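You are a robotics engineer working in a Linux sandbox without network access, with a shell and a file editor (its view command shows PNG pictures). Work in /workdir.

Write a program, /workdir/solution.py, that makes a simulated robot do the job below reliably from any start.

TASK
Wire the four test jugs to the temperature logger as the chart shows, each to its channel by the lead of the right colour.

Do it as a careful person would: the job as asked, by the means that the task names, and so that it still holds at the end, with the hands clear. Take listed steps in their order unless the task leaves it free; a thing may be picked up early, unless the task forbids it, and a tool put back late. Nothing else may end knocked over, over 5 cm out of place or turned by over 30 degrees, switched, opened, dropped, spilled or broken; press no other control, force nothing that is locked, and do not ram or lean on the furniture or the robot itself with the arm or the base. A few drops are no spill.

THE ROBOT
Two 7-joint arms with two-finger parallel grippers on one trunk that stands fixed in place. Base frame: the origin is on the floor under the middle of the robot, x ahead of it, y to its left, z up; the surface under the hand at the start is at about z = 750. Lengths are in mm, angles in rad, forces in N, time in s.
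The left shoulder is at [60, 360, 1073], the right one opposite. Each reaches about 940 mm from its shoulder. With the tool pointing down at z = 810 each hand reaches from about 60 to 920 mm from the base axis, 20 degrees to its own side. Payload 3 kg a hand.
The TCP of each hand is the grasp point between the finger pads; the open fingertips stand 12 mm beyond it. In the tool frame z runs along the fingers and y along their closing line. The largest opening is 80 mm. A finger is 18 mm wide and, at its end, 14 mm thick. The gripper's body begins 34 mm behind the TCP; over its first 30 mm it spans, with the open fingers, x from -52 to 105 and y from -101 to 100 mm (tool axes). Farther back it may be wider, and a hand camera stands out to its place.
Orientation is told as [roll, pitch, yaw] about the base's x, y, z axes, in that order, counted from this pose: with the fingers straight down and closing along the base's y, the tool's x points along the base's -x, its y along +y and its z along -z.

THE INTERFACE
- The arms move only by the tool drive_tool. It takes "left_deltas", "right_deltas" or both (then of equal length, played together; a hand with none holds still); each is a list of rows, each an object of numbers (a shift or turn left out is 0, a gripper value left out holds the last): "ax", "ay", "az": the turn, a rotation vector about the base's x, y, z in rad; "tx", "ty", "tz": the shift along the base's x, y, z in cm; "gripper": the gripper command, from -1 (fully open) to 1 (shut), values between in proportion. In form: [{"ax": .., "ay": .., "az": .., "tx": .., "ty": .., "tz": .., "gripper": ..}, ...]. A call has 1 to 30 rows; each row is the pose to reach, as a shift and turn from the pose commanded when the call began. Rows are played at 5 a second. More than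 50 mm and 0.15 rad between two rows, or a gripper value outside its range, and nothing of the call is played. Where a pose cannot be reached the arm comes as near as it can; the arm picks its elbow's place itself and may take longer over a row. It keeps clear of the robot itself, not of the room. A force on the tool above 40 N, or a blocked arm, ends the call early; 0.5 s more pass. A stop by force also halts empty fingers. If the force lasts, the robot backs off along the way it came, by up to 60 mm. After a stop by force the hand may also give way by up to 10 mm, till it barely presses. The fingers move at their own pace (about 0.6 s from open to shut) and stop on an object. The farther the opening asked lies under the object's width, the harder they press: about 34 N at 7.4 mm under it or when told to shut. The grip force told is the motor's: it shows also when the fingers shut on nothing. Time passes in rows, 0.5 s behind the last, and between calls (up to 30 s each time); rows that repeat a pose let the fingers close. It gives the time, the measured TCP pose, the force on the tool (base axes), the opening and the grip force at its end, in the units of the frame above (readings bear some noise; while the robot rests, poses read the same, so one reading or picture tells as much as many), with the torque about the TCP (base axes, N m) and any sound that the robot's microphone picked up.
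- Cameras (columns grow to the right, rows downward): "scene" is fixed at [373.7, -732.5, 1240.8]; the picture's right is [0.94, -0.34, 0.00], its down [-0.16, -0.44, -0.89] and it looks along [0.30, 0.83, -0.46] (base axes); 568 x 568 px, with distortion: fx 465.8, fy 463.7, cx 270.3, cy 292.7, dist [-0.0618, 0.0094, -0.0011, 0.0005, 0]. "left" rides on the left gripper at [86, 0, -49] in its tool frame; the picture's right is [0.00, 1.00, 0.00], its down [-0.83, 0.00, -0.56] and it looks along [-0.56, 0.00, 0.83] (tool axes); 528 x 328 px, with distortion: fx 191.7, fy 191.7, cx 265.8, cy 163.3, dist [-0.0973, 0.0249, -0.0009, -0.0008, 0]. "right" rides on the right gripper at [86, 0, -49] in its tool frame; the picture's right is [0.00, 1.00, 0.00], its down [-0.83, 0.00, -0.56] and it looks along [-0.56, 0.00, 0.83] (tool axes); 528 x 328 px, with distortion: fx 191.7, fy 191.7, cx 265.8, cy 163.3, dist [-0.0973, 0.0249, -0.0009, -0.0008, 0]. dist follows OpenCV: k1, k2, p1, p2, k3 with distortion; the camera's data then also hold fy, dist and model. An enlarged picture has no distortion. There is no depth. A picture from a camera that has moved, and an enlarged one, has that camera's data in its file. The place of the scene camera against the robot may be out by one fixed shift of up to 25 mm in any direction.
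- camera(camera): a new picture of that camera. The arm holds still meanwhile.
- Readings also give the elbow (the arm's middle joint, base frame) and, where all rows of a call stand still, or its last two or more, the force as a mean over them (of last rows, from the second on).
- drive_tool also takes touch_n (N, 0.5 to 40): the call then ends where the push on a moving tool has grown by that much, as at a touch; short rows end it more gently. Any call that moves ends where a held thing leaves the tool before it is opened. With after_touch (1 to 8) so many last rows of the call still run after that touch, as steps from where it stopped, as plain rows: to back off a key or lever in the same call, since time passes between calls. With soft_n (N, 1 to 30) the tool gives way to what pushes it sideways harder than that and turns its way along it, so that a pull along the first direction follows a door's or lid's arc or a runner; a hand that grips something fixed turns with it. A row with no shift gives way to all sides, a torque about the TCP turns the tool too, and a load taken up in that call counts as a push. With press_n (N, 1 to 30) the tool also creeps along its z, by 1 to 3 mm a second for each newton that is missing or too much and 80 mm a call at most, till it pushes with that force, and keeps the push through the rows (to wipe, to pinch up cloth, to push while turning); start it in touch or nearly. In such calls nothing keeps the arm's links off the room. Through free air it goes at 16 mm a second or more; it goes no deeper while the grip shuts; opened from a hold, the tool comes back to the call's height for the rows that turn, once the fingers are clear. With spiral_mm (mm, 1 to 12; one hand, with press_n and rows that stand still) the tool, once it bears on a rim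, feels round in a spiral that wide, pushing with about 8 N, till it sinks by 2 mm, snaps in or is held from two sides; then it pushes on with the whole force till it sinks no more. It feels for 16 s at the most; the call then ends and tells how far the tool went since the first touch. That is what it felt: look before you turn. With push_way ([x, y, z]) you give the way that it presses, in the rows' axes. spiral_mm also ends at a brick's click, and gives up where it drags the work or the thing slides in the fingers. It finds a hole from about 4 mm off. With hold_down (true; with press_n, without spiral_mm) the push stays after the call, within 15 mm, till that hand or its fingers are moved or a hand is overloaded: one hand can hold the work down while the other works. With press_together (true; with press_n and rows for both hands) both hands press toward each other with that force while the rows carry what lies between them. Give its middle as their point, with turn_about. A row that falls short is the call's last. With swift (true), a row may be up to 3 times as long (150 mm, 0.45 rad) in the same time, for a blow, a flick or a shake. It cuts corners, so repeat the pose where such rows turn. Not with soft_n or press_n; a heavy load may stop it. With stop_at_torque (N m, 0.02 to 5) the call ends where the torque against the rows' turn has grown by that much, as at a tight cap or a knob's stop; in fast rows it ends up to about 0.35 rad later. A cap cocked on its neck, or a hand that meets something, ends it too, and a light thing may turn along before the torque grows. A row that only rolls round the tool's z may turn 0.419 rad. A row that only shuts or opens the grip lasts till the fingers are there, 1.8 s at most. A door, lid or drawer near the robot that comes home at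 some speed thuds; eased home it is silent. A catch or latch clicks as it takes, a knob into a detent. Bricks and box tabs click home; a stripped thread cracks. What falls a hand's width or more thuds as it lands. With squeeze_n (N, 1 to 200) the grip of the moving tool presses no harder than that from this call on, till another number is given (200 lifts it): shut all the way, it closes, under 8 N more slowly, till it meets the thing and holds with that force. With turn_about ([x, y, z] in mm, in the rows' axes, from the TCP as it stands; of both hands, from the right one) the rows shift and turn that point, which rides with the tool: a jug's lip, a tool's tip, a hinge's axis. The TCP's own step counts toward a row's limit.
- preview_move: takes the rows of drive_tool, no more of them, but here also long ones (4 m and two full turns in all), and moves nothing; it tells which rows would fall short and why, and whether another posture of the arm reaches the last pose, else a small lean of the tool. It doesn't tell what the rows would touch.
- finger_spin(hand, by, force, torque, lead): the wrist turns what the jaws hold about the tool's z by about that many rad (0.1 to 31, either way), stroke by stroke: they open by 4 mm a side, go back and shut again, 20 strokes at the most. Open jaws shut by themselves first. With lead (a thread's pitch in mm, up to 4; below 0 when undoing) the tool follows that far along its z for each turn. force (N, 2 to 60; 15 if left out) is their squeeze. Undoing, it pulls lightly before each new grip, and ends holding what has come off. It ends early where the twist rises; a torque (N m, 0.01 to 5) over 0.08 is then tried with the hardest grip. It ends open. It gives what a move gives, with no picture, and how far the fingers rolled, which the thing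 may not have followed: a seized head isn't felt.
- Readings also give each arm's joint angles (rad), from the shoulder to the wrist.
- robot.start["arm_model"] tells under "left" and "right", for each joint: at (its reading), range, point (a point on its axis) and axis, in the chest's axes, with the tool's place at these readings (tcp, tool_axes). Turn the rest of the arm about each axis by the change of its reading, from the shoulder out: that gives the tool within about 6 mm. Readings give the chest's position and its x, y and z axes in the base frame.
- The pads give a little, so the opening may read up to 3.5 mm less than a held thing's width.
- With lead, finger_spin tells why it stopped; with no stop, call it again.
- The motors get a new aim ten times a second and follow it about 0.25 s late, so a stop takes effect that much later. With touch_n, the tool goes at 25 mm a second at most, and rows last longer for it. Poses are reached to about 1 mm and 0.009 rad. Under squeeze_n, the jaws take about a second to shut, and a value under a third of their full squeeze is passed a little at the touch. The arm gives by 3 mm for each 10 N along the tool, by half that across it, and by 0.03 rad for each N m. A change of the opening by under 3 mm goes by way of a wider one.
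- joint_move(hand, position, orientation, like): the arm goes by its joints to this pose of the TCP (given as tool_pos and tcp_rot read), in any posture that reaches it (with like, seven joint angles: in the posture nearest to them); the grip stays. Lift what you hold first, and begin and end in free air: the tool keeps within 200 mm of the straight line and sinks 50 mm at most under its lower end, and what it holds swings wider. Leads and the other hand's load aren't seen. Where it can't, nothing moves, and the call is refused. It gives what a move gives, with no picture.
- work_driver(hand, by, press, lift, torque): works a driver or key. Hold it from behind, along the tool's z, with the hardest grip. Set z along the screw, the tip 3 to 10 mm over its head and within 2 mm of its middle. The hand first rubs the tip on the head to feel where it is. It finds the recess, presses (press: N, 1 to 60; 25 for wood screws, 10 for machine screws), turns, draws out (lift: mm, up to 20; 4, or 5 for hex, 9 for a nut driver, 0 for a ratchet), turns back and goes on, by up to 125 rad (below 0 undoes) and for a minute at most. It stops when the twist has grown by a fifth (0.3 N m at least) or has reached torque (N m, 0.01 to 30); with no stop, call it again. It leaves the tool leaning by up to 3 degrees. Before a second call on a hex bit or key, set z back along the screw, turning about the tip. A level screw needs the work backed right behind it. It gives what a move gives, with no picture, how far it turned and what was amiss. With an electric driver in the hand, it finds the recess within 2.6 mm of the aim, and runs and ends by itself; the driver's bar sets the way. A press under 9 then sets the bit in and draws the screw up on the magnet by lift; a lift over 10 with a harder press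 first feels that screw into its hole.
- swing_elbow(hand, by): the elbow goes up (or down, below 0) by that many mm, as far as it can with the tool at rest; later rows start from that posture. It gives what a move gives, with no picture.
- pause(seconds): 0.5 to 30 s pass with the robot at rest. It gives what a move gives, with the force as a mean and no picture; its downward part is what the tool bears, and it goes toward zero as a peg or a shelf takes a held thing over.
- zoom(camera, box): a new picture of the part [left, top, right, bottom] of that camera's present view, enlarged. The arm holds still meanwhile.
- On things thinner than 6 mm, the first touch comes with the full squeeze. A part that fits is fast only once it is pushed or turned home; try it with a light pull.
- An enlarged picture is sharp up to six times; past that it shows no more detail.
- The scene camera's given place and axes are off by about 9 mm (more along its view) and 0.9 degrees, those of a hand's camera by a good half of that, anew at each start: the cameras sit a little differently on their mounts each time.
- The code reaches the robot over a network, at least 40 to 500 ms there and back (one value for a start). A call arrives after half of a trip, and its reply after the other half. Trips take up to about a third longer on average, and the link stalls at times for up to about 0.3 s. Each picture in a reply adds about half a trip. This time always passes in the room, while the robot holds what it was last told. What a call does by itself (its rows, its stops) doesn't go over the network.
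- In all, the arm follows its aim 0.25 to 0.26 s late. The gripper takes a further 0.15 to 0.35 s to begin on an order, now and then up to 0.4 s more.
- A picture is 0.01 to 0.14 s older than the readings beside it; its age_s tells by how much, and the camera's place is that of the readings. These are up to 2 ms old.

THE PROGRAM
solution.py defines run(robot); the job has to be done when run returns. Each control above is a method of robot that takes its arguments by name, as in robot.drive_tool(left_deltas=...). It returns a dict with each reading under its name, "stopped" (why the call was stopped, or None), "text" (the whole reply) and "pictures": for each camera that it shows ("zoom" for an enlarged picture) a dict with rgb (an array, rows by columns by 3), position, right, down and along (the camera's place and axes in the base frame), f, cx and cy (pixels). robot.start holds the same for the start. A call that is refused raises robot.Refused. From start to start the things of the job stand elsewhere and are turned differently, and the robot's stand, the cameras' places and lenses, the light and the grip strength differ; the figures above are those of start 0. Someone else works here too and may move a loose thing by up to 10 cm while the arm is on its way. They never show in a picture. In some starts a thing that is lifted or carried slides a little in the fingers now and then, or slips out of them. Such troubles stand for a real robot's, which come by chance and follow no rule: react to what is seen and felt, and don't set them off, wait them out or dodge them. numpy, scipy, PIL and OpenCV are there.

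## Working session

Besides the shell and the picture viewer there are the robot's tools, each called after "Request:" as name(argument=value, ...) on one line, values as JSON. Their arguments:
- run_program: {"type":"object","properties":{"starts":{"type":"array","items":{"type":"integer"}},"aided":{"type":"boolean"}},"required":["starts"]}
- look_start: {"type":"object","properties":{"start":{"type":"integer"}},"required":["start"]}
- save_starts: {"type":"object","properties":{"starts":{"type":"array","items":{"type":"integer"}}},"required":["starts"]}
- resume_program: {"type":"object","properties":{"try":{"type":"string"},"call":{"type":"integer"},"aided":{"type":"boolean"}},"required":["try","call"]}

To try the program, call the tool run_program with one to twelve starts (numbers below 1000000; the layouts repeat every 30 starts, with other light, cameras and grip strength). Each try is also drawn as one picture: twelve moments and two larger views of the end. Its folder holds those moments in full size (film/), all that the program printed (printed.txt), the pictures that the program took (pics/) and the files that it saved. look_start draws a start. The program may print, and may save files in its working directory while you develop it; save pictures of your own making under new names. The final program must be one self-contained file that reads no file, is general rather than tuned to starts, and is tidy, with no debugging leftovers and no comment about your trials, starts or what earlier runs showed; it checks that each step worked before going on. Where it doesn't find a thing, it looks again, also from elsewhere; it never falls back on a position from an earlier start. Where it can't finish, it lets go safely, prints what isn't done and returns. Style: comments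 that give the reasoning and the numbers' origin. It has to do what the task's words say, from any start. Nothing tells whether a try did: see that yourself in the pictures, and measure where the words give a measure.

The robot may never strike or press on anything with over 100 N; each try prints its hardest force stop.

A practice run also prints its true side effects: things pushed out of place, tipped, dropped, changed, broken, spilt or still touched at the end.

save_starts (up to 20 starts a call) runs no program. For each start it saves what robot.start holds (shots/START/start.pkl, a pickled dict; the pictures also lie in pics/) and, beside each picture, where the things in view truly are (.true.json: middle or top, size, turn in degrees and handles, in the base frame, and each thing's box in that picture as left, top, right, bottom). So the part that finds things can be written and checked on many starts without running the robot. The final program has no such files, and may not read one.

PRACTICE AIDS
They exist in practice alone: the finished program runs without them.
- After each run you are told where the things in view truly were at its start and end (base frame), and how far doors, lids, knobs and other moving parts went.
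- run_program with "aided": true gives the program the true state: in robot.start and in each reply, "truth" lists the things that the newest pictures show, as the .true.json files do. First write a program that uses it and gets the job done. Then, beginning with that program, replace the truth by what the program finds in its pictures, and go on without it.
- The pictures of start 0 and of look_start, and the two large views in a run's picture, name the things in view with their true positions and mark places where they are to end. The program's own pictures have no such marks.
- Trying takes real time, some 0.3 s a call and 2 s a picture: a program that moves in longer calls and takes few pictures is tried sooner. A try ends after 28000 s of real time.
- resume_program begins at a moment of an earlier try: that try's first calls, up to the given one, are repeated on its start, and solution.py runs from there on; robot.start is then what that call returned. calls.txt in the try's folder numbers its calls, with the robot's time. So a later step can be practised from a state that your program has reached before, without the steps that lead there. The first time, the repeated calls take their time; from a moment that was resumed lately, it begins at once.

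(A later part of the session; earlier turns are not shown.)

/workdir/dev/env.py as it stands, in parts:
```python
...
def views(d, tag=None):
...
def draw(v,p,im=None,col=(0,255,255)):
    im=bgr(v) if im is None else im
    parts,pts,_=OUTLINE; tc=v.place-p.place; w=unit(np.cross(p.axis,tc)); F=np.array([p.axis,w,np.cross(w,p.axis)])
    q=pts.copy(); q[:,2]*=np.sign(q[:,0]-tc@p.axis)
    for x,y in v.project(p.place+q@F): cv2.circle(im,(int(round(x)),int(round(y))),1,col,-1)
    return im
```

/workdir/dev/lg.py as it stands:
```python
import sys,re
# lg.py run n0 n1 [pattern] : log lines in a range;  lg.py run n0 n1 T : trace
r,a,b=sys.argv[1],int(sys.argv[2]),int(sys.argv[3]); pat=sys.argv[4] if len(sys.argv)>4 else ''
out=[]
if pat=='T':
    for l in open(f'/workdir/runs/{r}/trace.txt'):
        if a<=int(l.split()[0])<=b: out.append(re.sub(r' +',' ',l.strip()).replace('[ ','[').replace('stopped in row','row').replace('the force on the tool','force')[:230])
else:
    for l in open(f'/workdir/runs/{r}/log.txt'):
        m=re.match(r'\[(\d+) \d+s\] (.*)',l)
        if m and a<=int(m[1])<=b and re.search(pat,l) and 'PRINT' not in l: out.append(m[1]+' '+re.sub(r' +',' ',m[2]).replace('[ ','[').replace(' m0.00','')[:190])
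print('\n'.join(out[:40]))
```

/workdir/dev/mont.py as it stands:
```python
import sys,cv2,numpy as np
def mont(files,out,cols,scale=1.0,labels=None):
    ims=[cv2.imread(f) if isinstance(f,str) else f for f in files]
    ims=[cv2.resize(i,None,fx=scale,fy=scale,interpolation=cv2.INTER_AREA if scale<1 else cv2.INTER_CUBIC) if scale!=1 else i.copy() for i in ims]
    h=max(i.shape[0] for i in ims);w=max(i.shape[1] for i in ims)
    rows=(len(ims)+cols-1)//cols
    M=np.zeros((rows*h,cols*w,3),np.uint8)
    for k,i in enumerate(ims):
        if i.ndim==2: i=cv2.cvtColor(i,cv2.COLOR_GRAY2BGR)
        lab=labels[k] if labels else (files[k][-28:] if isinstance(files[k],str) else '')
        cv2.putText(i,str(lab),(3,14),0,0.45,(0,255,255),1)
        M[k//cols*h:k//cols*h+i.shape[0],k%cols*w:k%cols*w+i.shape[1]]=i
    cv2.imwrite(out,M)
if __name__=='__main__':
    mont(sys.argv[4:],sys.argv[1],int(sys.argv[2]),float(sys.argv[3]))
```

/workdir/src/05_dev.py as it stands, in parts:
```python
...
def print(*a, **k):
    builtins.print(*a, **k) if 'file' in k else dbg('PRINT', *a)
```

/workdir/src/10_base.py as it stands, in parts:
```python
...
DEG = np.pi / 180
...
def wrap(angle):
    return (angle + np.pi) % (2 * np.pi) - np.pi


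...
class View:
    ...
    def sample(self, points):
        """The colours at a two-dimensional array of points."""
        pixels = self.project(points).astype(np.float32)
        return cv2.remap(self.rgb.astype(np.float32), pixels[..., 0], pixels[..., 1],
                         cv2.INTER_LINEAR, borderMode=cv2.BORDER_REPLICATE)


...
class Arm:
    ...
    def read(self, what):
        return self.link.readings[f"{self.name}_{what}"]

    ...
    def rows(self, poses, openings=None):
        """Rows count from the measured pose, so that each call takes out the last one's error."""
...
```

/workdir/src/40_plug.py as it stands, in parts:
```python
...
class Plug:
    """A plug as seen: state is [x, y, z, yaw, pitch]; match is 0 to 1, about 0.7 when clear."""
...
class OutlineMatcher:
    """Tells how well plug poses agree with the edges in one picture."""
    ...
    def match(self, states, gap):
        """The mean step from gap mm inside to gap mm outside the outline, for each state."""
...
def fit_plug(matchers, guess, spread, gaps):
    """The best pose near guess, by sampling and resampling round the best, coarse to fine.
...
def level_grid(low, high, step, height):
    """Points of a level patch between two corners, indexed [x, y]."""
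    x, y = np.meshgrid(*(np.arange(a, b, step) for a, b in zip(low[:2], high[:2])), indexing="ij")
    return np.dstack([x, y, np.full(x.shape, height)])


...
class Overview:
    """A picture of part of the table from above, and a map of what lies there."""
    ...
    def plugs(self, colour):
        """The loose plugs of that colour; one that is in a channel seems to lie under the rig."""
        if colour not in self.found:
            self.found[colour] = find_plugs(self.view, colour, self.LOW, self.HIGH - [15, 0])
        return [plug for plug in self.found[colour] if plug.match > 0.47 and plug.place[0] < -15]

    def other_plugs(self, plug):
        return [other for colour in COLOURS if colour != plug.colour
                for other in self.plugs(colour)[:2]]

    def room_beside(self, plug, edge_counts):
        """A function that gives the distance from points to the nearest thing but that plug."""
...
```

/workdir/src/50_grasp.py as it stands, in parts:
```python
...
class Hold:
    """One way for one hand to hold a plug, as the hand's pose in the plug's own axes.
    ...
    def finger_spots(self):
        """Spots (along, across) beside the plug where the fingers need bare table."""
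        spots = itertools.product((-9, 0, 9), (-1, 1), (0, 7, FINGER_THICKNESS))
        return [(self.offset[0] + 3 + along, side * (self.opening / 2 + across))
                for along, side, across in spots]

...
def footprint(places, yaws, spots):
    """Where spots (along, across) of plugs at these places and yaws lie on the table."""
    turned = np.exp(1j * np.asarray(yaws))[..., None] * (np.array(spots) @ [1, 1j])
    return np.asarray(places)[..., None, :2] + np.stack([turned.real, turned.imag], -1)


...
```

```bash
cd /workdir && python3 dev/lg.py 025_start615 60 700 'close' | cut -c1-130; echo; python3 dev/lg.py 025_start639 76 86 ''; python3 dev/lg.py 025_start639 80 86 T; echo;  python3 dev/lg.py 025_start633 250 480 'find jug A|place' | cut -c1-150; cat dev/env.py dev/ov.py
```

```text
62 close <yellow [-176. 256.9 9.8] 90 0.4 m0.82> true None
81 close <white [-96.9 329.2 9.2] 90 0.4 m0.92> true None
100 close <white [-61.2 -89.7 8.9] -75 -1.6 m0.93> true None
119 close <red [-242. -231.1 10.7] -94 -1.8 m0.69> true None
138 close <white [-131. -105. 9.1] -99 2.4 m0.26> true None
146 close <white [-130.9 -104.2 7.8] -98 2.3 m0.28> true None
153 close <white [-131. -103.6 8.3] -97 -0.4 m0.93> true None
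172 close <white [-138.2 -166.9 7.6] -96 0.4 m0.40> true None
182 close <white [-138.5 -166.3 7.8] -95 1.9 m0.40> true None
190 close <blue [-65.5 252.4 8.5] 111 0.8 m0.90> true None
210 close <blue [-216.1 312.1 9.5] 105 -0.2 m0.71> true None
234 close <yellow [-176.1 -123.4 10.7] -91 -1.4 m0.72> true None
259 close <red [-218.4 165.7 7.5] 90 0.6 m0.83> true None
276 close <red [-184.9 168.4 8.9] 80 0.2 m0.79> true None
301 close <blue [-106. -213.7 8.9] -92 0.1 m0.89> true None
321 close <white [-139.2 -167.2 8.2] -96 -0.1 m0.93> true None
337 close <red [-199. -375.5 9.5] -78 -1.3 m0.44> true None
344 close <white [-191.3 -190.1 8.3] -111 -4.4 m0.22> true None
354 close <white [-191.5 -190.2 8.8] -110 -3.0 m0.22> true None
363 close <white [-191.3 -190.2 8.9] -110 -0.3 m0.94> true None
381 close <white [-191.9 -217.3 15.3] -109 -8.1 m0.35> true None
390 close <red [-198.9 -376. 9.4] -78 0.6 m0.41> true None
396 close <red [-199.1 -375.9 9.1] -78 -0.5 m0.49> true None
419 close <yellow [-223.3 249.7 9.6] 79 0.2 m0.82> true None
441 close <white [-192. -217. 13.] -109 -9.4 m0.31> true None
450 close <white [-192.9 -215.5 9. ] -107 -0.6 m0.93> true None
467 close <white [-208.4 -256.6 7.4] -107 -3.0 m0.22> true None
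476 close <white [-208.2 -256.2 8.6] -106 0.8 m0.93> true None
497 close <white [-193.7 -279.5 6.6] -98 -1.4 m0.22> true None
506 close <white [-193.3 -278.8 7.9] -97 -1.0 m0.30> true None
512 close <white [-123.9 248.1 9. ] 85 0.3 m0.80> true None
532 close <white [-193.7 -202.9 8.8] -93 0.1 m0.92> true None
548 close <white [-223.3 -127.5 8.5] -129 0.7 m0.90> true None
565 close <white [-224.3 -95.9 8.5] -144 1.1 m0.85> true None
584 close <white [-222. -130. 8.7] -128 1.0 m0.91> true None
602 close <white [-222.3 -104.6 8.5] -137 0.8 m0.87> true None
620 close <white [-200.1 -128.7 10.6] -121 -6.2 m0.96> true None
642 close <white [-224.1 -122.1 8.8] -132 -0.7 m0.79> true None
664 close <yellow [-196.5 277.3 9.7] 46 -0.1 m0.78> true None
684 close <blue [-135.1 -302.7 9. ] -74 -1.6 m0.65> true None

77 find jug A left None [<yellow [-202.4 408.7 8.1] 93 0.6 m0.80>] true [None]
77 first [<white [-59.9 -187.8 7.8] -86 -3.1 m0.81>]
77 first [<white [-88.4 343.9 7.6] 93 -0.0 m0.93>]
77 first [<red [-232.9 185.8 7.6] 97 0.8 m0.79>]
77 first [<red [-168.4 -344.4 7.9] -83 -1.8 m0.83>]
77 first [<blue [-152.9 312.1 8. ] 96 -2.8 m0.74>]
77 first [<blue [-162.6 -203.8 7.9] -71 1.4 m0.70>]
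78 find jug D right None [<blue [-163.2 -208.9 7.7] -76 1.2 m0.69>] true [None]
78 place [-209. -408. 7.5] -91 room 18 pull 194 bend 0 ends [14. 5. 0.]
80 close <blue [-163.2 -209.8 8. ] -76 0.8 m0.86> true None
83 touch at [0.3 0.77 -1.59] True
84 width 46.6
85 TROUBLE jug D the fingers did not close on the plug
81 128.6 r [-164. -208.3 32.6] [14. -5. 0.] F [1.1, -1.1, -0.1] w 43.1 [0.3 0.5 -0.1 2.3 0.1 0.3 -0.2] el -257 {'touch_n': 6}
82 129.4 r [-164.6 -210.2 32. ] [14. -5. 0.] F [-0.6, -0.4, 0.6] w 43.1 [0.3 0.5 -0.1 2.3 0.1 0.3 -0.2] el -258
83 132.5 r [-164.3 -209.3 22.8] [14. -5. 0.] F [-0.1, -0.3, 0.5] w 43.1 [0.3 0.5 -0.1 2.3 0.1 0.2 -0.2] el -257 {'touch_n': 3.5} ["row 11 (right hand): force changed by as much as was asked; the commanded pose now lies on the row'
84 134.7 r [-163.2 -209.7 23.5] [15. -5. 0.] F [0.3, -0.6, -1.3] w 46.6 [0.3 0.5 -0.1 2.3 0.1 0.2 -0.2] el -257 {'press_n': 4} ['row 6 (right hand): force passed its limit at 40 N (the readings are from after the stop); the comman
85 136.3 r [-163.3 -209.2 23.9] [15. -5. 0.] F [-0.6, 0.1, -1.1] w 42.9 [0.3 0.5 -0.1 2.3 0.1 0.2 -0.2] el -255
86 137.4 r [-167.6 -211.8 63.4] [15. -5. 0.] F [0.0, -0.8, -0.4] w 42.9 [0.3 0.4 -0.1 2.4 0.1 0.3 -0.2] el -266

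269 find jug A left None [<yellow [-76.9 152. 7.8] 103 -0.5 m0.56>] true [None]
269 place [-81. 416. 7.5] 96 room 63 pull 262 bend 0 ends [13. 5. 0.]
288 find jug A left None [<yellow [-70. 412.3 7.9] 83 1.5 m0.57>] true [None]
288 place [-105. 416. 7.5] 95 room 16 pull 3 bend 0 ends [-7. 5. -0.]
304 find jug A left None [<yellow [-105.8 415.2 7.9] 95 1.5 m0.57>] true [None]
304 place [-137. 416. 7.5] 106 room 13 pull 6 bend 0 pin [95. 8. 0.]
326 find jug A left None [<yellow [-138. 415.7 8. ] 105 1.7 m0.59>] true [None]
326 place [-81. 432. 7.5] 86 room 18 pull 11 bend 0 pin [105. 8. 0.]
347 find jug A left None [<yellow [-79.6 434.1 7.9] 84 2.2 m0.57>] true [None]
347 place [-113. 440. 7.5] 111 room 14 pull 6 bend 15 ends [-6. 5. -0.]
366 find jug A left None [<yellow [-113.3 440.6 7.8] 99 1.9 m0.58>] true [None]
366 place [-145. 432. 7.5] 110 room 14 pull -1 bend 0 pin [99. 8. 0.]
390 find jug A left None [<yellow [-146.3 433.2 7.9] 109 2.0 m0.58>] true [None]
390 place [-89. 448. 7.5] 90 room 19 pull 5 bend 0 pin [109. 8. 0.]
409 find jug A left None [<yellow [-88.7 450.9 7.9] 88 2.6 m0.58>] true [None]
409 place [-137. 440. 7.5] 105 room 24 pull -6 bend 0 ends [-2. 5. 0.]
428 find jug A left None [<yellow [-135.5 439.2 8. ] 102 1.9 m0.60>] true [None]
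428 place [-161. 432. 7.5] 81 room 12 pull 0 bend -30 pin [102. 8. 0.]
447 place [-113. 400. 7.5] 99 room 17 pull 121 bend 0 sides [110. 8. 0.]
469 find jug A left None [<yellow [-157.3 435.2 8. ] 82 1.8 m0.61>] true [None]
import glob, pickle, sys, os, time
from mont import mont
for _f in sorted(glob.glob('/workdir/src/[0-9]*.py')): exec(compile(open(_f).read(), _f, 'exec'))
def dbg(*a): pass
def views(d, tag=None):
    if not os.path.isdir(d): d = glob.glob(f'/workdir/runs/{d}')[0]
    out = []
    with open(d + '/views.pkl', 'rb') as f:
        while True:
            try: r = pickle.load(f)
            except EOFError: break
            if tag and r['tag'] != tag: continue
            v = View(cv2.imdecode(r['png'], 1), r['place'], r['axes'], r['f'], r['centre']); v.d = r; v.n = r['n']; v.run = os.path.basename(d); out.append(v)
    return out
def bgr(v): return np.ascontiguousarray(np.clip(v.rgb if hasattr(v, 'rgb') else v, 0, 255).astype(np.uint8)[..., ::-1])
def tr(t):
    d=unit(t['c']-t['tail']); return Plug(t['name'],np.r_[t['c']-9*d,np.arctan2(d[1],d[0]),np.arcsin(d[2])])
def draw(v,p,im=None,col=(0,255,255)):
    im=bgr(v) if im is None else im
    parts,pts,_=OUTLINE; tc=v.place-p.place; w=unit(np.cross(p.axis,tc)); F=np.array([p.axis,w,np.cross(w,p.axis)])
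    q=pts.copy(); q[:,2]*=np.sign(q[:,0]-tc@p.axis)
    for x,y in v.project(p.place+q@F): cv2.circle(im,(int(round(x)),int(round(y))),1,col,-1)
    return im
import sys; sys.path.insert(0,'/workdir/dev')
from env import *
# usage: ov.py run tag cols scale [n0 n1]
a=sys.argv; V=views(a[1],None if a[2]=='all' else a[2])
if len(a)>5: V=[v for v in V if int(a[5])<=v.n<=int(a[6])]
mont([bgr(v) for v in V],'/workdir/v/'+(a[7] if len(a)>7 else 'a')+'.png',int(a[3]),float(a[4]),[f"{v.n} {v.d['hand'][0]}" for v in V]); print(len(V))
```

```bash
cd /workdir && cat src/40_plug.py
```

```text
# ---------------------------------------------------------------------------- seeing plugs

# A plug, measured in close-ups, along its axis from the middle of its coloured body: a black
# cone that relieves the cable, the body, and a steel pin.
RELIEF_END, BODY_END, PIN_END = -29.0, 17.0, 47.0
BODY_RADIUS, PIN_RADIUS, CABLE_RADIUS = 7.5, 3.0, 2.0
BODY, RELIEF, PIN = range(3)


class Plug:
    """A plug as seen: state is [x, y, z, yaw, pitch]; match is 0 to 1, about 0.7 when clear."""

    def __init__(self, colour, state, match=0.0, matchers=()):
        self.colour, self.state = colour, np.asarray(state, float)
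        self.match, self.matchers = match, matchers
        self.place, self.yaw, self.pitch = self.state[:3], wrap(state[3]), state[4]
        self.axis = heading(self.yaw, self.pitch)

    def at(self, distance):
        return self.place + distance * self.axis
    def __repr__(self): return f'<{self.colour} {self.place.round(1)} {self.yaw / DEG:.0f} {self.pitch / DEG:.1f} m{self.match:.2f}>'  # DEV


def plug_outline():
    """Parts, points and outward normals of a plug's outline.

    Coordinates are along the axis, across the view, and towards a camera behind the point.
    """
    rows = []
    for part, first, last, count in ((BODY, (-15, BODY_RADIUS), (15, BODY_RADIUS), 8),
                                     (BODY, (-36, CABLE_RADIUS), (-32, CABLE_RADIUS), 2),
                                     (RELIEF, (-28, 2.9), (-20, 4.1), 4),
                                     (PIN, (24, PIN_RADIUS), (44, PIN_RADIUS), 4)):
        rows += [(part, along, side * radius, 0, 0, side, 0)
                 for along, radius in np.linspace(first, last, count) for side in (-1, 1)]
    for part, along, radius, way, count in ((BODY, -16.2, 7.2, -1, 8), (BODY, 16.8, 7.3, 1, 8),
                                            (RELIEF, -17, 4.5, 1, 6), (PIN, 46, 2.5, 1, 3)):
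        for angle in np.linspace(-1, 1, count):
            across, out = np.sin(angle), way * np.cos(angle)
            rows.append((part, along, radius * across, radius * out, out, across, out))
    rows = np.array(rows)
    return rows[:, 0].astype(int), rows[:, 1:4], rows[:, 4:]


OUTLINE = plug_outline()


def lead_likeness(rgb, colour):
    """A picture in which that lead stands about 1 above the table and the other leads."""
    if colour == "white":
        return np.log(np.min(rgb, -1) + 20.0)
    return np.clip(hue_strength(rgb, colour), 0, 0.5) / 0.5


class OutlineMatcher:
    """Tells how well plug poses agree with the edges in one picture."""

    def __init__(self, view, colour):
        self.view, self.blurred = view, {}
        rgb = view.rgb.astype(np.float32)
        blackness = -2 * np.log(np.minimum(rgb.max(2), np.median(rgb.max(2))) + 20)
        table = 2 * np.clip(hue_strength(rgb, "green"), 0, 0.4)     # green even in a shadow
        self.parts = np.dstack([lead_likeness(rgb, colour), blackness - table,
                                lead_likeness(rgb, "white") - table]).astype(np.float32)

    def match(self, states, gap):
        """The mean step from gap mm inside to gap mm outside the outline, for each state."""
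        parts, points, normals = OUTLINE
        view = self.view
        to_camera = view.place - states[:, :3]
        if gap not in self.blurred:
            pixels = gap * view.f / np.median(-to_camera @ view.axes[:, 2])
            self.blurred[gap] = cv2.GaussianBlur(self.parts, (0, 0), np.clip(0.7 * pixels, 0.5, 12))
        axis = heading(states[:, 3], states[:, 4]).T
        across = unit(np.cross(axis, to_camera))
        frames = np.stack([axis, across, np.cross(across, axis)], 1)
        camera = np.einsum("nij,nj->ni", frames, to_camera)
        stretch = np.ones((len(states), len(parts), 3))
        stretch[..., 2] = np.sign(points[:, 0] - camera[:, :1])
        # From close by, the grazing rays show a cylinder wider than its diameter.
        stretch[..., 1] += (points[:, 2] == 0) * (points[:, 1] / camera[:, 2:]) ** 2 / 2
        levels = []
        for offset in (-gap, gap):
            spots = states[:, None, :3] + ((points + offset * normals) * stretch) @ frames
            pixels = view.project(spots).astype(np.float32)
            sampled = cv2.remap(self.blurred[gap], pixels, None, cv2.INTER_LINEAR,
                                borderMode=cv2.BORDER_REPLICATE)
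            levels.append(sampled[:, np.arange(len(parts)), parts])
        return np.tanh(2 * np.maximum(levels[0] - levels[1], -0.1)).mean(1)


def fit_plug(matchers, guess, spread, gaps):
    """The best pose near guess, by sampling and resampling round the best, coarse to fine.

    spread says how far off guess may be: along, across and up in mm, yaw and pitch in degrees.
    A slight pull towards it decides what the pictures leave open.
    """
    scale = np.diag(np.multiply(spread, [1, 1, 1, DEG, DEG]))
    scale[:3, :3] = Rotation.from_euler("z", guess.yaw).apply(scale[:3, :3])
    random = np.random.default_rng(0)
    mean, scatter = np.zeros(5), np.eye(5)
    for gap in np.repeat(gaps, 8):
        tries = random.multivariate_normal(mean, scatter, 500)
        merit = np.mean([m.match(guess.state + tries @ scale, gap) for m in matchers], 0)
        best = tries[np.argsort(merit - 0.003 * (tries ** 2).sum(1))[-50:]]
        scatter = 0.8 * (best - mean).T @ (best - mean) / len(best) + 0.3 * scatter
        mean = best.mean(0)
    state = guess.state + mean @ scale
    return Plug(guess.colour, state, matchers[-1].match(state[None], 1.0)[0], matchers)


def level_grid(low, high, step, height):
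    """Points of a level patch between two corners, indexed [x, y]."""
    x, y = np.meshgrid(*(np.arange(a, b, step) for a, b in zip(low[:2], high[:2])), indexing="ij")
    return np.dstack([x, y, np.full(x.shape, height)])


def find_plugs(view, colour, low, high):
    """The plugs of that colour that lie between two corners, the clearest first."""
    grid = level_grid(low, high, 2.0, BODY_RADIUS)
    shown = view.shows(grid)
    if not shown.any():
        return []
    likeness = lead_likeness(view.sample(grid), colour)
    # Only a body, not a cable, is still there after 4 mm are taken off all round.
    thick = cv2.erode(likeness, cv2.getStructuringElement(cv2.MORPH_ELLIPSE, (5, 5)))
    spots = grid[shown & (thick > np.percentile(likeness[shown], 30) + 0.4)]
    if not len(spots):
        return []
    matcher = OutlineMatcher(view, colour)
    states = np.array([np.c_[spots, np.tile([yaw, 0], (len(spots), 1))]
                       for yaw in np.arange(0, 360, 10) * DEG])
    matches = np.concatenate([matcher.match(group, 2.0) for group in states])
    states, plugs = states.reshape(-1, 5), []
    while matches.max() > 0.25 and len(plugs) < 4:
        guess = Plug(colour, states[matches.argmax()])
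        plugs.append(fit_plug([matcher], guess, [2, 2, 0.7, 6, 2], (1.6, 1.0)))
        matches[np.linalg.norm(states[:, :3] - guess.place, axis=1) < 25] = 0
    return sorted(plugs, key=lambda plug: -plug.match)


# The free strip of table in front of the rig ends at the front edge, and on the left at a wall.
TABLE_EDGE, TABLE_END = -270.0, 570.0


def without_halo(strength):
    """Blur gives a lead a halo; its true edge is where the strength has fallen to half."""
    return strength > cv2.dilate(strength, np.ones((11, 11))) / 2


class Overview:
    """A picture of part of the table from above, and a map of what lies there."""

    LOW, HIGH = np.array([TABLE_EDGE - 60, -TABLE_END]), np.array([0.0, TABLE_END])

    def __init__(self, view):
        self.view, self.found = view, {}
        grid = level_grid(self.LOW, self.HIGH, 1.0, 6.0)
        rgb = cv2.GaussianBlur(view.sample(grid), (0, 0), 0.7)
        green = hue_strength(rgb, "green")
        hue = np.max([hue_strength(rgb, colour) for colour in COLOURS[:3]], 0)
        # Glare on the mat is pale too, but it is broad and keeps some of the green.
        pale = cv2.morphologyEx(lead_likeness(rgb, "white"), cv2.MORPH_TOPHAT, np.ones((21, 21)))
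        leads = (without_halo(hue) & ((green < -0.06) | (hue > 0.25))
                 | without_halo(pale) & (pale > 0.25) & (green < 0.2))
        self.taken = ndimage.binary_opening(leads, np.ones((3, 3)))     # a cable is 4 mm thick
        self.table = view.shows(grid) & (grid[..., 0] > TABLE_EDGE + 5)

    def plugs(self, colour):
        """The loose plugs of that colour; one that is in a channel seems to lie under the rig."""
        if colour not in self.found:
            self.found[colour] = find_plugs(self.view, colour, self.LOW, self.HIGH - [15, 0])
        return [plug for plug in self.found[colour] if plug.match > 0.47 and plug.place[0] < -15]

    def other_plugs(self, plug):
        return [other for colour in COLOURS if colour != plug.colour
                for other in self.plugs(colour)[:2]]

    def room_beside(self, plug, edge_counts):
        """A function that gives the distance from points to the nearest thing but that plug."""
        free = ~self.taken & self.table if edge_counts else ~(self.taken & self.table)
        free = free.astype(np.uint8)
        for first, last, radius in ((-14, 16, 10), (RELIEF_END, PIN_END, 6)):
            ends = [np.round(plug.at(d)[:2] - self.LOW).astype(int)[::-1] for d in (first, last)]
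            cv2.line(free, *(end.tolist() for end in ends), 1, 2 * radius)
        distance = cv2.distanceTransform(free, cv2.DIST_L2, 3)
        return lambda points: ndimage.map_coordinates(
            distance, np.moveaxis(points[..., :2] - self.LOW, -1, 0), order=1)
```

```bash
cd /workdir && cat > dev/t1.py <<'E'
import sys; sys.path.insert(0,'/workdir/dev')
from env import *
import re
def closes(run):
    out={}
    for l in open(glob.glob(f'/workdir/runs/{run}')[0]+'/log.txt'):
        m=re.match(r'\[(\d+) \d+s\] close <(\w+) \[(.*?)\] (\S+) (\S+) m([-\d.]+)>',l)
        if m: out[int(m[1])]=Plug(m[2],np.r_[[float(x) for x in m[3].split()],float(m[4])*DEG,float(m[5])*DEG],float(m[6]))
    return out
if __name__=='__main__':
    ims,names=[],[]
    for run,ns in (('025_start615',(138,153,172,234,337,344,396,532)),('025_start639',(80,))):
        C=closes(run)
        for v in views(run,'pick_up'):
            if v.n in ns:
                im=draw(v,C[v.n]); s=480/max(im.shape[:2]); ims.append(cv2.resize(im,None,fx=s,fy=s,interpolation=cv2.INTER_AREA)); names.append(f"{v.n} {C[v.n].match} w{v.d['width']}")
    mont(ims,'/workdir/v/a.png',3,1,names)
E
python3 dev/t1.py; python3 dev/lg.py 025_start615 125 200 'find|place|close' | cut -c1-150; python3 dev/lg.py 025_start615 0 60 '' | cut -c1-200 | head -20
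```

```text
134 find jug C right None [<red [-202.2 -369.9 7.9] -84 -1.1 m0.86>] true [None]
135 find channel 1 right None [<white [-131.2 -103.4 7.7] -98 -1.3 m0.80>] true [None]
138 close <white [-131. -105. 9.1] -99 2.4 m0.26> true None
143 find channel 1 right None [<white [-130.9 -103. 7.4] -98 -0.9 m0.80>] true [None]
146 close <white [-130.9 -104.2 7.8] -98 2.3 m0.28> true None
151 find channel 1 right None [<white [-131. -103.1 7.3] -98 -1.2 m0.80>] true [None]
151 place [-137. -168. 7.5] -97 room 11 pull 65 bend 0 ends [-8. 5. -0.]
153 close <white [-131. -103.6 8.3] -97 -0.4 m0.93> true None
169 find channel 1 right None [<white [-139.3 -166.3 7.6] -98 0.0 m0.75>] true [None]
172 close <white [-138.2 -166.9 7.6] -96 0.4 m0.40> true None
179 find channel 1 right None [<white [-139.2 -165.1 7.1] -98 -4.2 m0.73>] true [None]
182 close <white [-138.5 -166.3 7.8] -95 1.9 m0.40> true None
188 find channel 3 left None [<blue [-65.1 252.3 7.8] 112 1.0 m0.75>] true [None]
188 place [-217. 312. 7.5] 105 room 11 pull 136 bend -30 ends [22. 15. -0.]
190 close <blue [-65.5 252.4 8.5] 111 0.8 m0.90> true None
46 survey [12 13 13 13 4 4 4 4] 0.3 0.33 [[-0.7, -2.3, -2.9, 0.2, 0.0, -0.5], [0.4, 2.5, 5.6, 0.0, -0.4, -0.5]]
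57 read [0.94 0.88 0.95 0.95] [-0.12 0.71 0.56 0.66]
57 read [0.96 0.91 0.87 0.8 ] [0.43 0.45 0.62 0.24]
57 read [0.9 0.91 0.96 0.91] [-0.1 0.67 0.52 0.62]
57 read [0.82 0.87 0.71 0.69] [0.48 0.35 0.15 0.41]
57 rolls {'channel 2': {'left': 0, 'right': 0}, 'jug A': {'left': 0}, 'channel 1': {'left': 0, 'right': 0}, 'jug B': {'left': 0}, 'channel 4': {'left': 0, 'right': 0}, 'jug C': {'right': 0}, 'c
57 origin [745.45 0.34 749.82] 0.10801260046995242
59 first [<yellow [-180.2 -275.9 8. ] -90 2.1 m0.76>]
59 first [<yellow [-175.9 257. 8. ] 90 1.0 m0.71>]
60 find jug A left None [<yellow [-175.9 257. 8. ] 90 0.9 m0.71>] true [None]
60 place [-177. 408. 7.5] 90 room 46 pull 151 bend 0 sides [90. 8. 0.]
```

View /workdir/v/a.png

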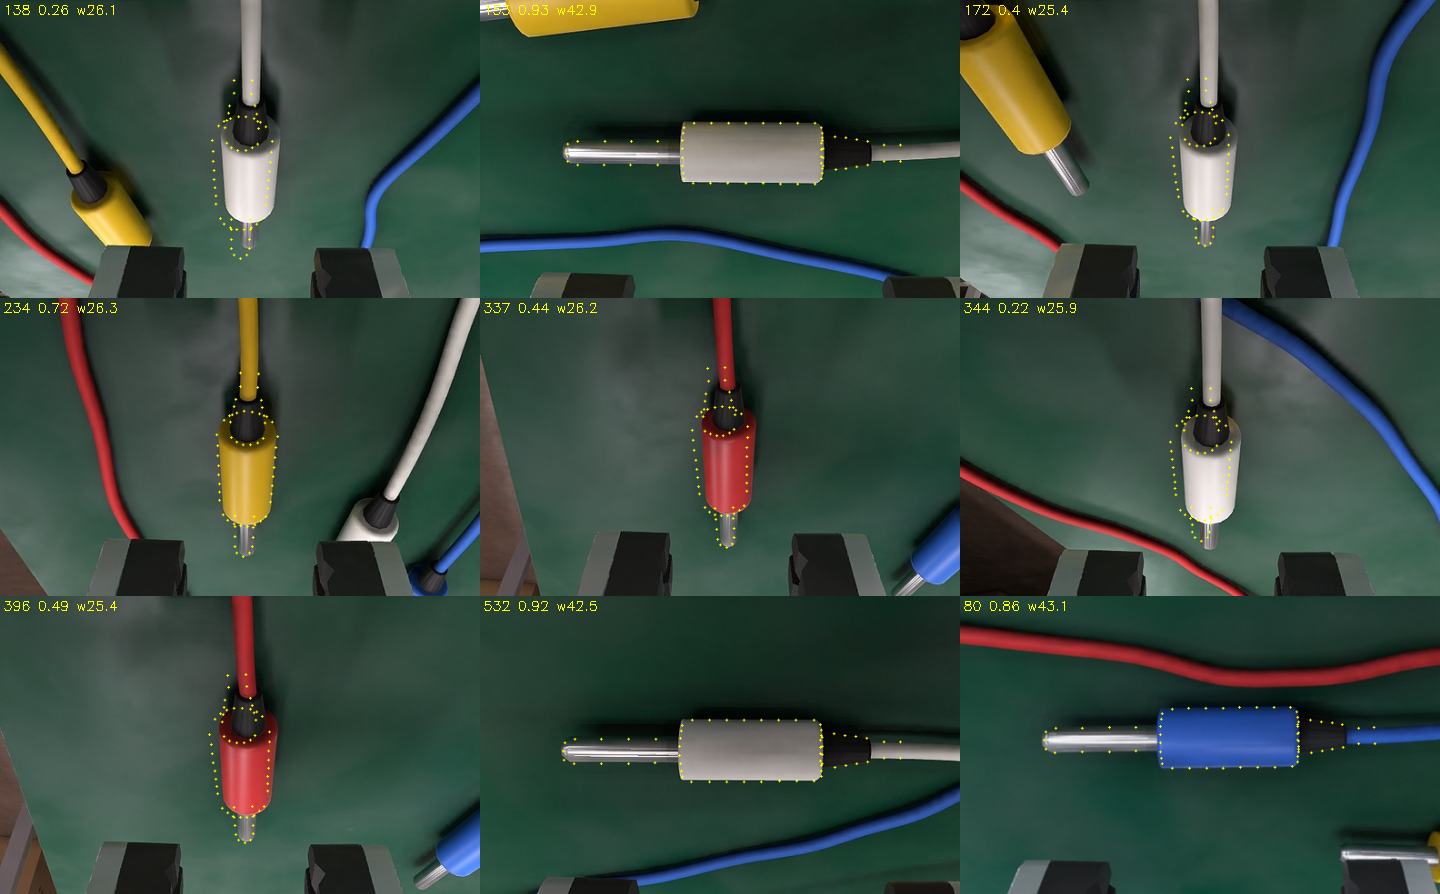

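```bash
cd /workdir && python3 dev/lg.py 025_start615 0 800 'socket seen' | cut -c1-120; cat > dev/t2.py <<'E'
import sys; sys.path.insert(0,'/workdir/dev')
from t1 import *
from multiprocessing import Pool
def one(d):
    cv2.setNumThreads(1)
    run=os.path.basename(d); C=closes(run); rows=[]
    for v in views(d,'pick_up'):
        if v.n not in C: continue
        p=C[v.n]; q=fit_plug([OutlineMatcher(v,p.colour)],p,[1.5,2.5,0.5,2,1],(2,1,0.6))
        dd=Rotation.from_euler('z',-p.yaw).apply(q.place-p.place)
        rows.append((run,v.n,v.d['hand'][0],round(v.d['width']),p.colour,p.match,round(float(q.match),2),dd.round(1),round(wrap(q.yaw-p.yaw)/DEG,1),round((q.pitch-p.pitch)/DEG,1)))
    return rows
if __name__=='__main__':
    with Pool(4) as P: R=sum(P.map(one,sorted(glob.glob('/workdir/runs/02[45]_*'))),[])
    for r in R:
        if r[5]<0.55 or r[6]<0.65 or np.abs(r[7]).max()>1.6: print(*r)
    print(len(R),'old',np.percentile([r[5] for r in R],[5,25,50]),'new',np.percentile([r[6] for r in R],[5,25,50]), 'shift rms',np.sqrt(np.mean([r[7]**2 for r in R],0)))
E
nproc; OMP_NUM_THREADS=1 OPENBLAS_NUM_THREADS=1 python3 dev/t2.py
```

```text
219 socket seen [0. 0.15 0.35] offset [-6.34 -0.32 5.98]
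244 socket seen [0. -0.22 -0.18] offset [-11.99 -0.49 8.6 ]
286 socket seen [0. 0.34 0.06] offset [-6.07 -0.49 8.43]
406 socket seen [0. 0.15 0.54] offset [-5.29 -0.75 6.09]
520 socket seen [0. -0.06 0.12] offset [-8.76 -0.32 7.81]
650 socket seen [0. 0.07 -0.91] offset [-8.48 -0.8 8.35]
672 socket seen [0. 0.06 -0.05] offset [-7.42 -0.06 7.97]
692 socket seen [0. 0.47 0.55] offset [-4.52 -0.56 6.23]
2
```

```bash
cd /workdir && echo "import builtins; print = builtins.print" >> dev/env.py && sed -i 's/Pool(4)/Pool(2)/' dev/t2.py && OMP_NUM_THREADS=1 OPENBLAS_NUM_THREADS=1 python3 dev/t2.py
```

```text
024_start628 227 l 43 red 0.83 0.87 [0.4 1.7 1.3] -0.6 -0.6
025_start612 128 l 43 blue 0.74 0.82 [0.7 1.8 1.6] -1.3 -1.4
025_start612 148 l 27 blue 0.62 0.63 [-0.7 -0.   0.4] -0.2 -0.1
025_start613 278 l 43 red 0.5 0.57 [-0.8 -3.2  0.8] 5.4 -2.2
025_start615 138 r 26 white 0.26 0.73 [-1.5  2.3 -0.6] 0.7 -2.1
025_start615 146 r 26 white 0.28 0.73 [ 0.5  2.4 -0. ] -0.1 -1.8
025_start615 172 r 25 white 0.4 0.72 [0.6 1.8 0.1] -1.3 -0.2
025_start615 182 r 26 white 0.4 0.69 [1.4 2.1 0. ] -2.4 -1.6
025_start615 337 r 26 red 0.44 0.82 [-1.3  2.   0. ] -0.9 0.3
025_start615 344 r 26 white 0.22 0.78 [-0.5  2.5  0.3] 0.5 3.1
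025_start615 354 r 26 white 0.22 0.78 [-1.   2.7  0. ] -0.5 1.9
025_start615 381 r 26 white 0.35 0.48 [-0.2  1.2 -1.2] 1.5 -0.3
025_start615 390 r 26 red 0.41 0.78 [-1.9  1.7 -0.3] -0.7 -0.4
025_start615 396 r 25 red 0.49 0.77 [-0.6  1.7 -0.1] -1.1 -0.2
025_start615 441 r 18 white 0.31 0.72 [-4.2  1.8 -0.7] 1.7 2.2
025_start615 467 r 26 white 0.22 0.76 [0.1 3.2 0.4] 0.5 2.3
025_start615 497 r 26 white 0.22 0.74 [0.6 2.9 0.6] -0.1 1.5
025_start615 506 r 26 white 0.3 0.74 [0.2 2.5 0.2] -1.1 0.7
025_start616 87 r 43 blue 0.8 0.88 [ 0.6 -1.7  1.3] 1.7 -1.7
025_start616 347 r 26 red 0.41 0.74 [-0.5 -2.   0. ] 1.9 1.1
025_start637 238 l 43 red 0.88 0.91 [0.4 1.8 0.9] 0.7 0.6
025_start652 81 r 42 blue 0.81 0.88 [ 0.5 -1.7  1.3] 1.2 -1.4
276 old [0.48 0.74 0.8 ] new [0.71 0.76 0.81] shift rms [0.49 0.82 0.49]
```

```bash
cd /workdir && cat > dev/t3.py <<'E'
import sys; sys.path.insert(0,'/workdir/dev')
from t1 import *
res=collections.defaultdict(list)
for run in ('025_start613','025_start617'):
    C=closes(run)
    for v in views(run,'pick_up')[::2]:
        if v.n not in C: continue
        p=C[v.n]; m=OutlineMatcher(v,p.colour)
        for off in ((-35,0),(-15,0),(15,0),(35,0),(0,14),(0,-25)):
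            g=Plug(p.colour,p.state+np.r_[Rotation.from_euler('z',p.yaw).apply([*off,0]),0,0])
            q=fit_plug([m],g,[1.5,2.5,0.5,2,1],(2,1,0.6))
            res[off].append((round(float(q.match),2),round(float(np.linalg.norm(q.place-p.place))),round(v.d['width'])))
for k,r in res.items(): print(k,'max',max(r),'accepted',[x for x in r if x[0]>=0.45],len(r))
E
OMP_NUM_THREADS=1 python3 dev/t3.py
python3 - <<'E'
import glob,re,numpy as np
rows=[]
for d in sorted(glob.glob('/workdir/runs/02[0145]_*')):
    try: L=open(d+'/trace.txt').read().split('\n')
    except: continue
    def P(l):
        m=re.match(r'(\d+) (\S+) (\w) \[(.*?)\] \[(.*?)\] F \[(.*?)\] w (\S+)',l)
        return int(m[1]),float(m[2]),float(m[4].split()[2]),float(m[6].split(',')[2]),float(m[7]),float(m[5].split()[1])
    for i,l in enumerate(L):
        if "'press_n': 4" in l:
            a,b=P(L[i-1]),P(l); rows.append((d[-12:],b[0],a[5],'touch' if 'force changed' in L[i-1] else 'none',a[2],a[3],round(b[2]-a[2],1),b[3],b[4],round(b[1]-a[1],1),'limit' in l))
print(len(rows))
F0=np.array([r[5] for r in rows]);F1=np.array([r[7] for r in rows]);dz=np.array([r[6] for r in rows])
for lo,hi in ((-5,0.5),(0.5,1),(1,2),(2,3),(3,5),(5,40)):
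    k=(F0>lo)&(F0<=hi)
    if k.any(): print(lo,hi,k.sum(),'F after',np.percentile(F1[k],[0,50,90,100]).round(1),'dz',np.percentile(dz[k],[0,50,100]))
for r in rows:
    if r[-1] or r[7]>18 or not 29<r[8]<37: print(r)
E
```

```text
(-35, 0) max (0.31, 28, 18) accepted [] 18
(-15, 0) max (0.82, 4, 26) accepted [(0.82, 3, 26), (0.7, 3, 26), (0.76, 3, 26), (0.61, 4, 26), (0.46, 13, 26), (0.48, 13, 43), (0.45, 14, 26), (0.69, 4, 26), (0.71, 5, 26), (0.64, 7, 26), (0.49, 14, 26), (0.82, 4, 26), (0.61, 9, 26)] 18
(15, 0) max (0.96, 1, 43) accepted [(0.82, 2, 26), (0.7, 2, 26), (0.76, 3, 26), (0.64, 4, 26), (0.69, 4, 26), (0.96, 1, 43), (0.6, 6, 26), (0.9, 2, 43), (0.51, 13, 26), (0.7, 3, 26), (0.76, 4, 26), (0.9, 2, 42), (0.62, 5, 26), (0.75, 4, 18), (0.82, 3, 26), (0.67, 4, 26)] 18
(35, 0) max (0.32, 38, 43) accepted [] 18
(0, 14) max (0.96, 1, 43) accepted [(0.82, 1, 26), (0.7, 1, 26), (0.76, 0, 26), (0.63, 0, 26), (0.73, 0, 26), (0.52, 1, 43), (0.96, 1, 43), (0.88, 1, 42), (0.64, 0, 26), (0.7, 0, 26), (0.71, 0, 26), (0.76, 1, 26), (0.9, 1, 42), (0.67, 0, 26), (0.88, 0, 18), (0.83, 0, 26), (0.7, 1, 26)] 18
(0, -25) max (0.09, 26, 43) accepted [] 18
153
-5 0.5 66 F after [-1.3  4.1  4.8  6.7] dz [-0.5  0.6  1.3]
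0.5 1 54 F after [-0.1  4.2  5.5  6.2] dz [-0.4  0.7  1.2]
1 2 30 F after [2.3 4.4 5.2 5.7] dz [-0.2   0.55  0.9 ]
2 3 2 F after [4.1 4.2 4.3 4.3] dz [0.7 0.8 0.9]
3 5 1 F after [2.8 2.8 2.8 2.8] dz [0.6 0.6 0.6]
('/020_start33', 291, -5.0, 'none', 23.1, 0.9, 0.8, -0.1, 32.8, 2.1, True)
('025_start639', 84, -5.0, 'none', 22.8, 0.5, 0.7, -1.3, 46.6, 2.2, True)
```

```bash
cd /workdir && cat > dev/t4.py <<'E'
import sys; sys.path.insert(0,'/workdir/dev')
from t1 import *
ims,names=[],[]
for v in views('025_start633','overview'):
    if v.n in (269,326,428):
        o=Overview(v); p=o.plugs('yellow')[0]
        grid=level_grid(o.LOW,o.HIGH,1.0,6.0); rgb=v.sample(grid); im=bgr(rgb); mk=im.copy(); mk[o.taken]=(255,0,255)
        room=o.room_beside(p,False); h=Hold(None); sp=footprint(p.place,p.yaw,h.finger_spots())
        for s,r in zip(sp,room(sp)): cv2.circle(mk,tuple(int(x) for x in (s-o.LOW)[::-1]),1,(0,255,0) if r>2.5 else (0,0,255),-1)
        print(v.n,p,room(sp).min(),o.other_plugs(p))
        for x in (im,mk): ims.append(cv2.resize(x[60:,640:1100],None,fx=1.5,fy=1.5)); names.append(str(v.n))
mont(ims,'/workdir/v/a.png',2,1,names)
E
python3 dev/t4.py
```

```text
269 <yellow [-76.9 152.    7.8] 103 -0.5 m0.56> 0.0 [<white [-123.5  272.4    7.7] 105 1.9 m0.74>]
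326 <yellow [-138.   415.7    8. ] 105 1.7 m0.59> 2.2359831 [<white [-124.1  272.3    7.7] 108 1.8 m0.72>]
428 <yellow [-135.5  439.2    8. ] 102 1.9 m0.60> 2.4355268 [<white [-125.8  271.3    7.7] 110 1.0 m0.66>]
```

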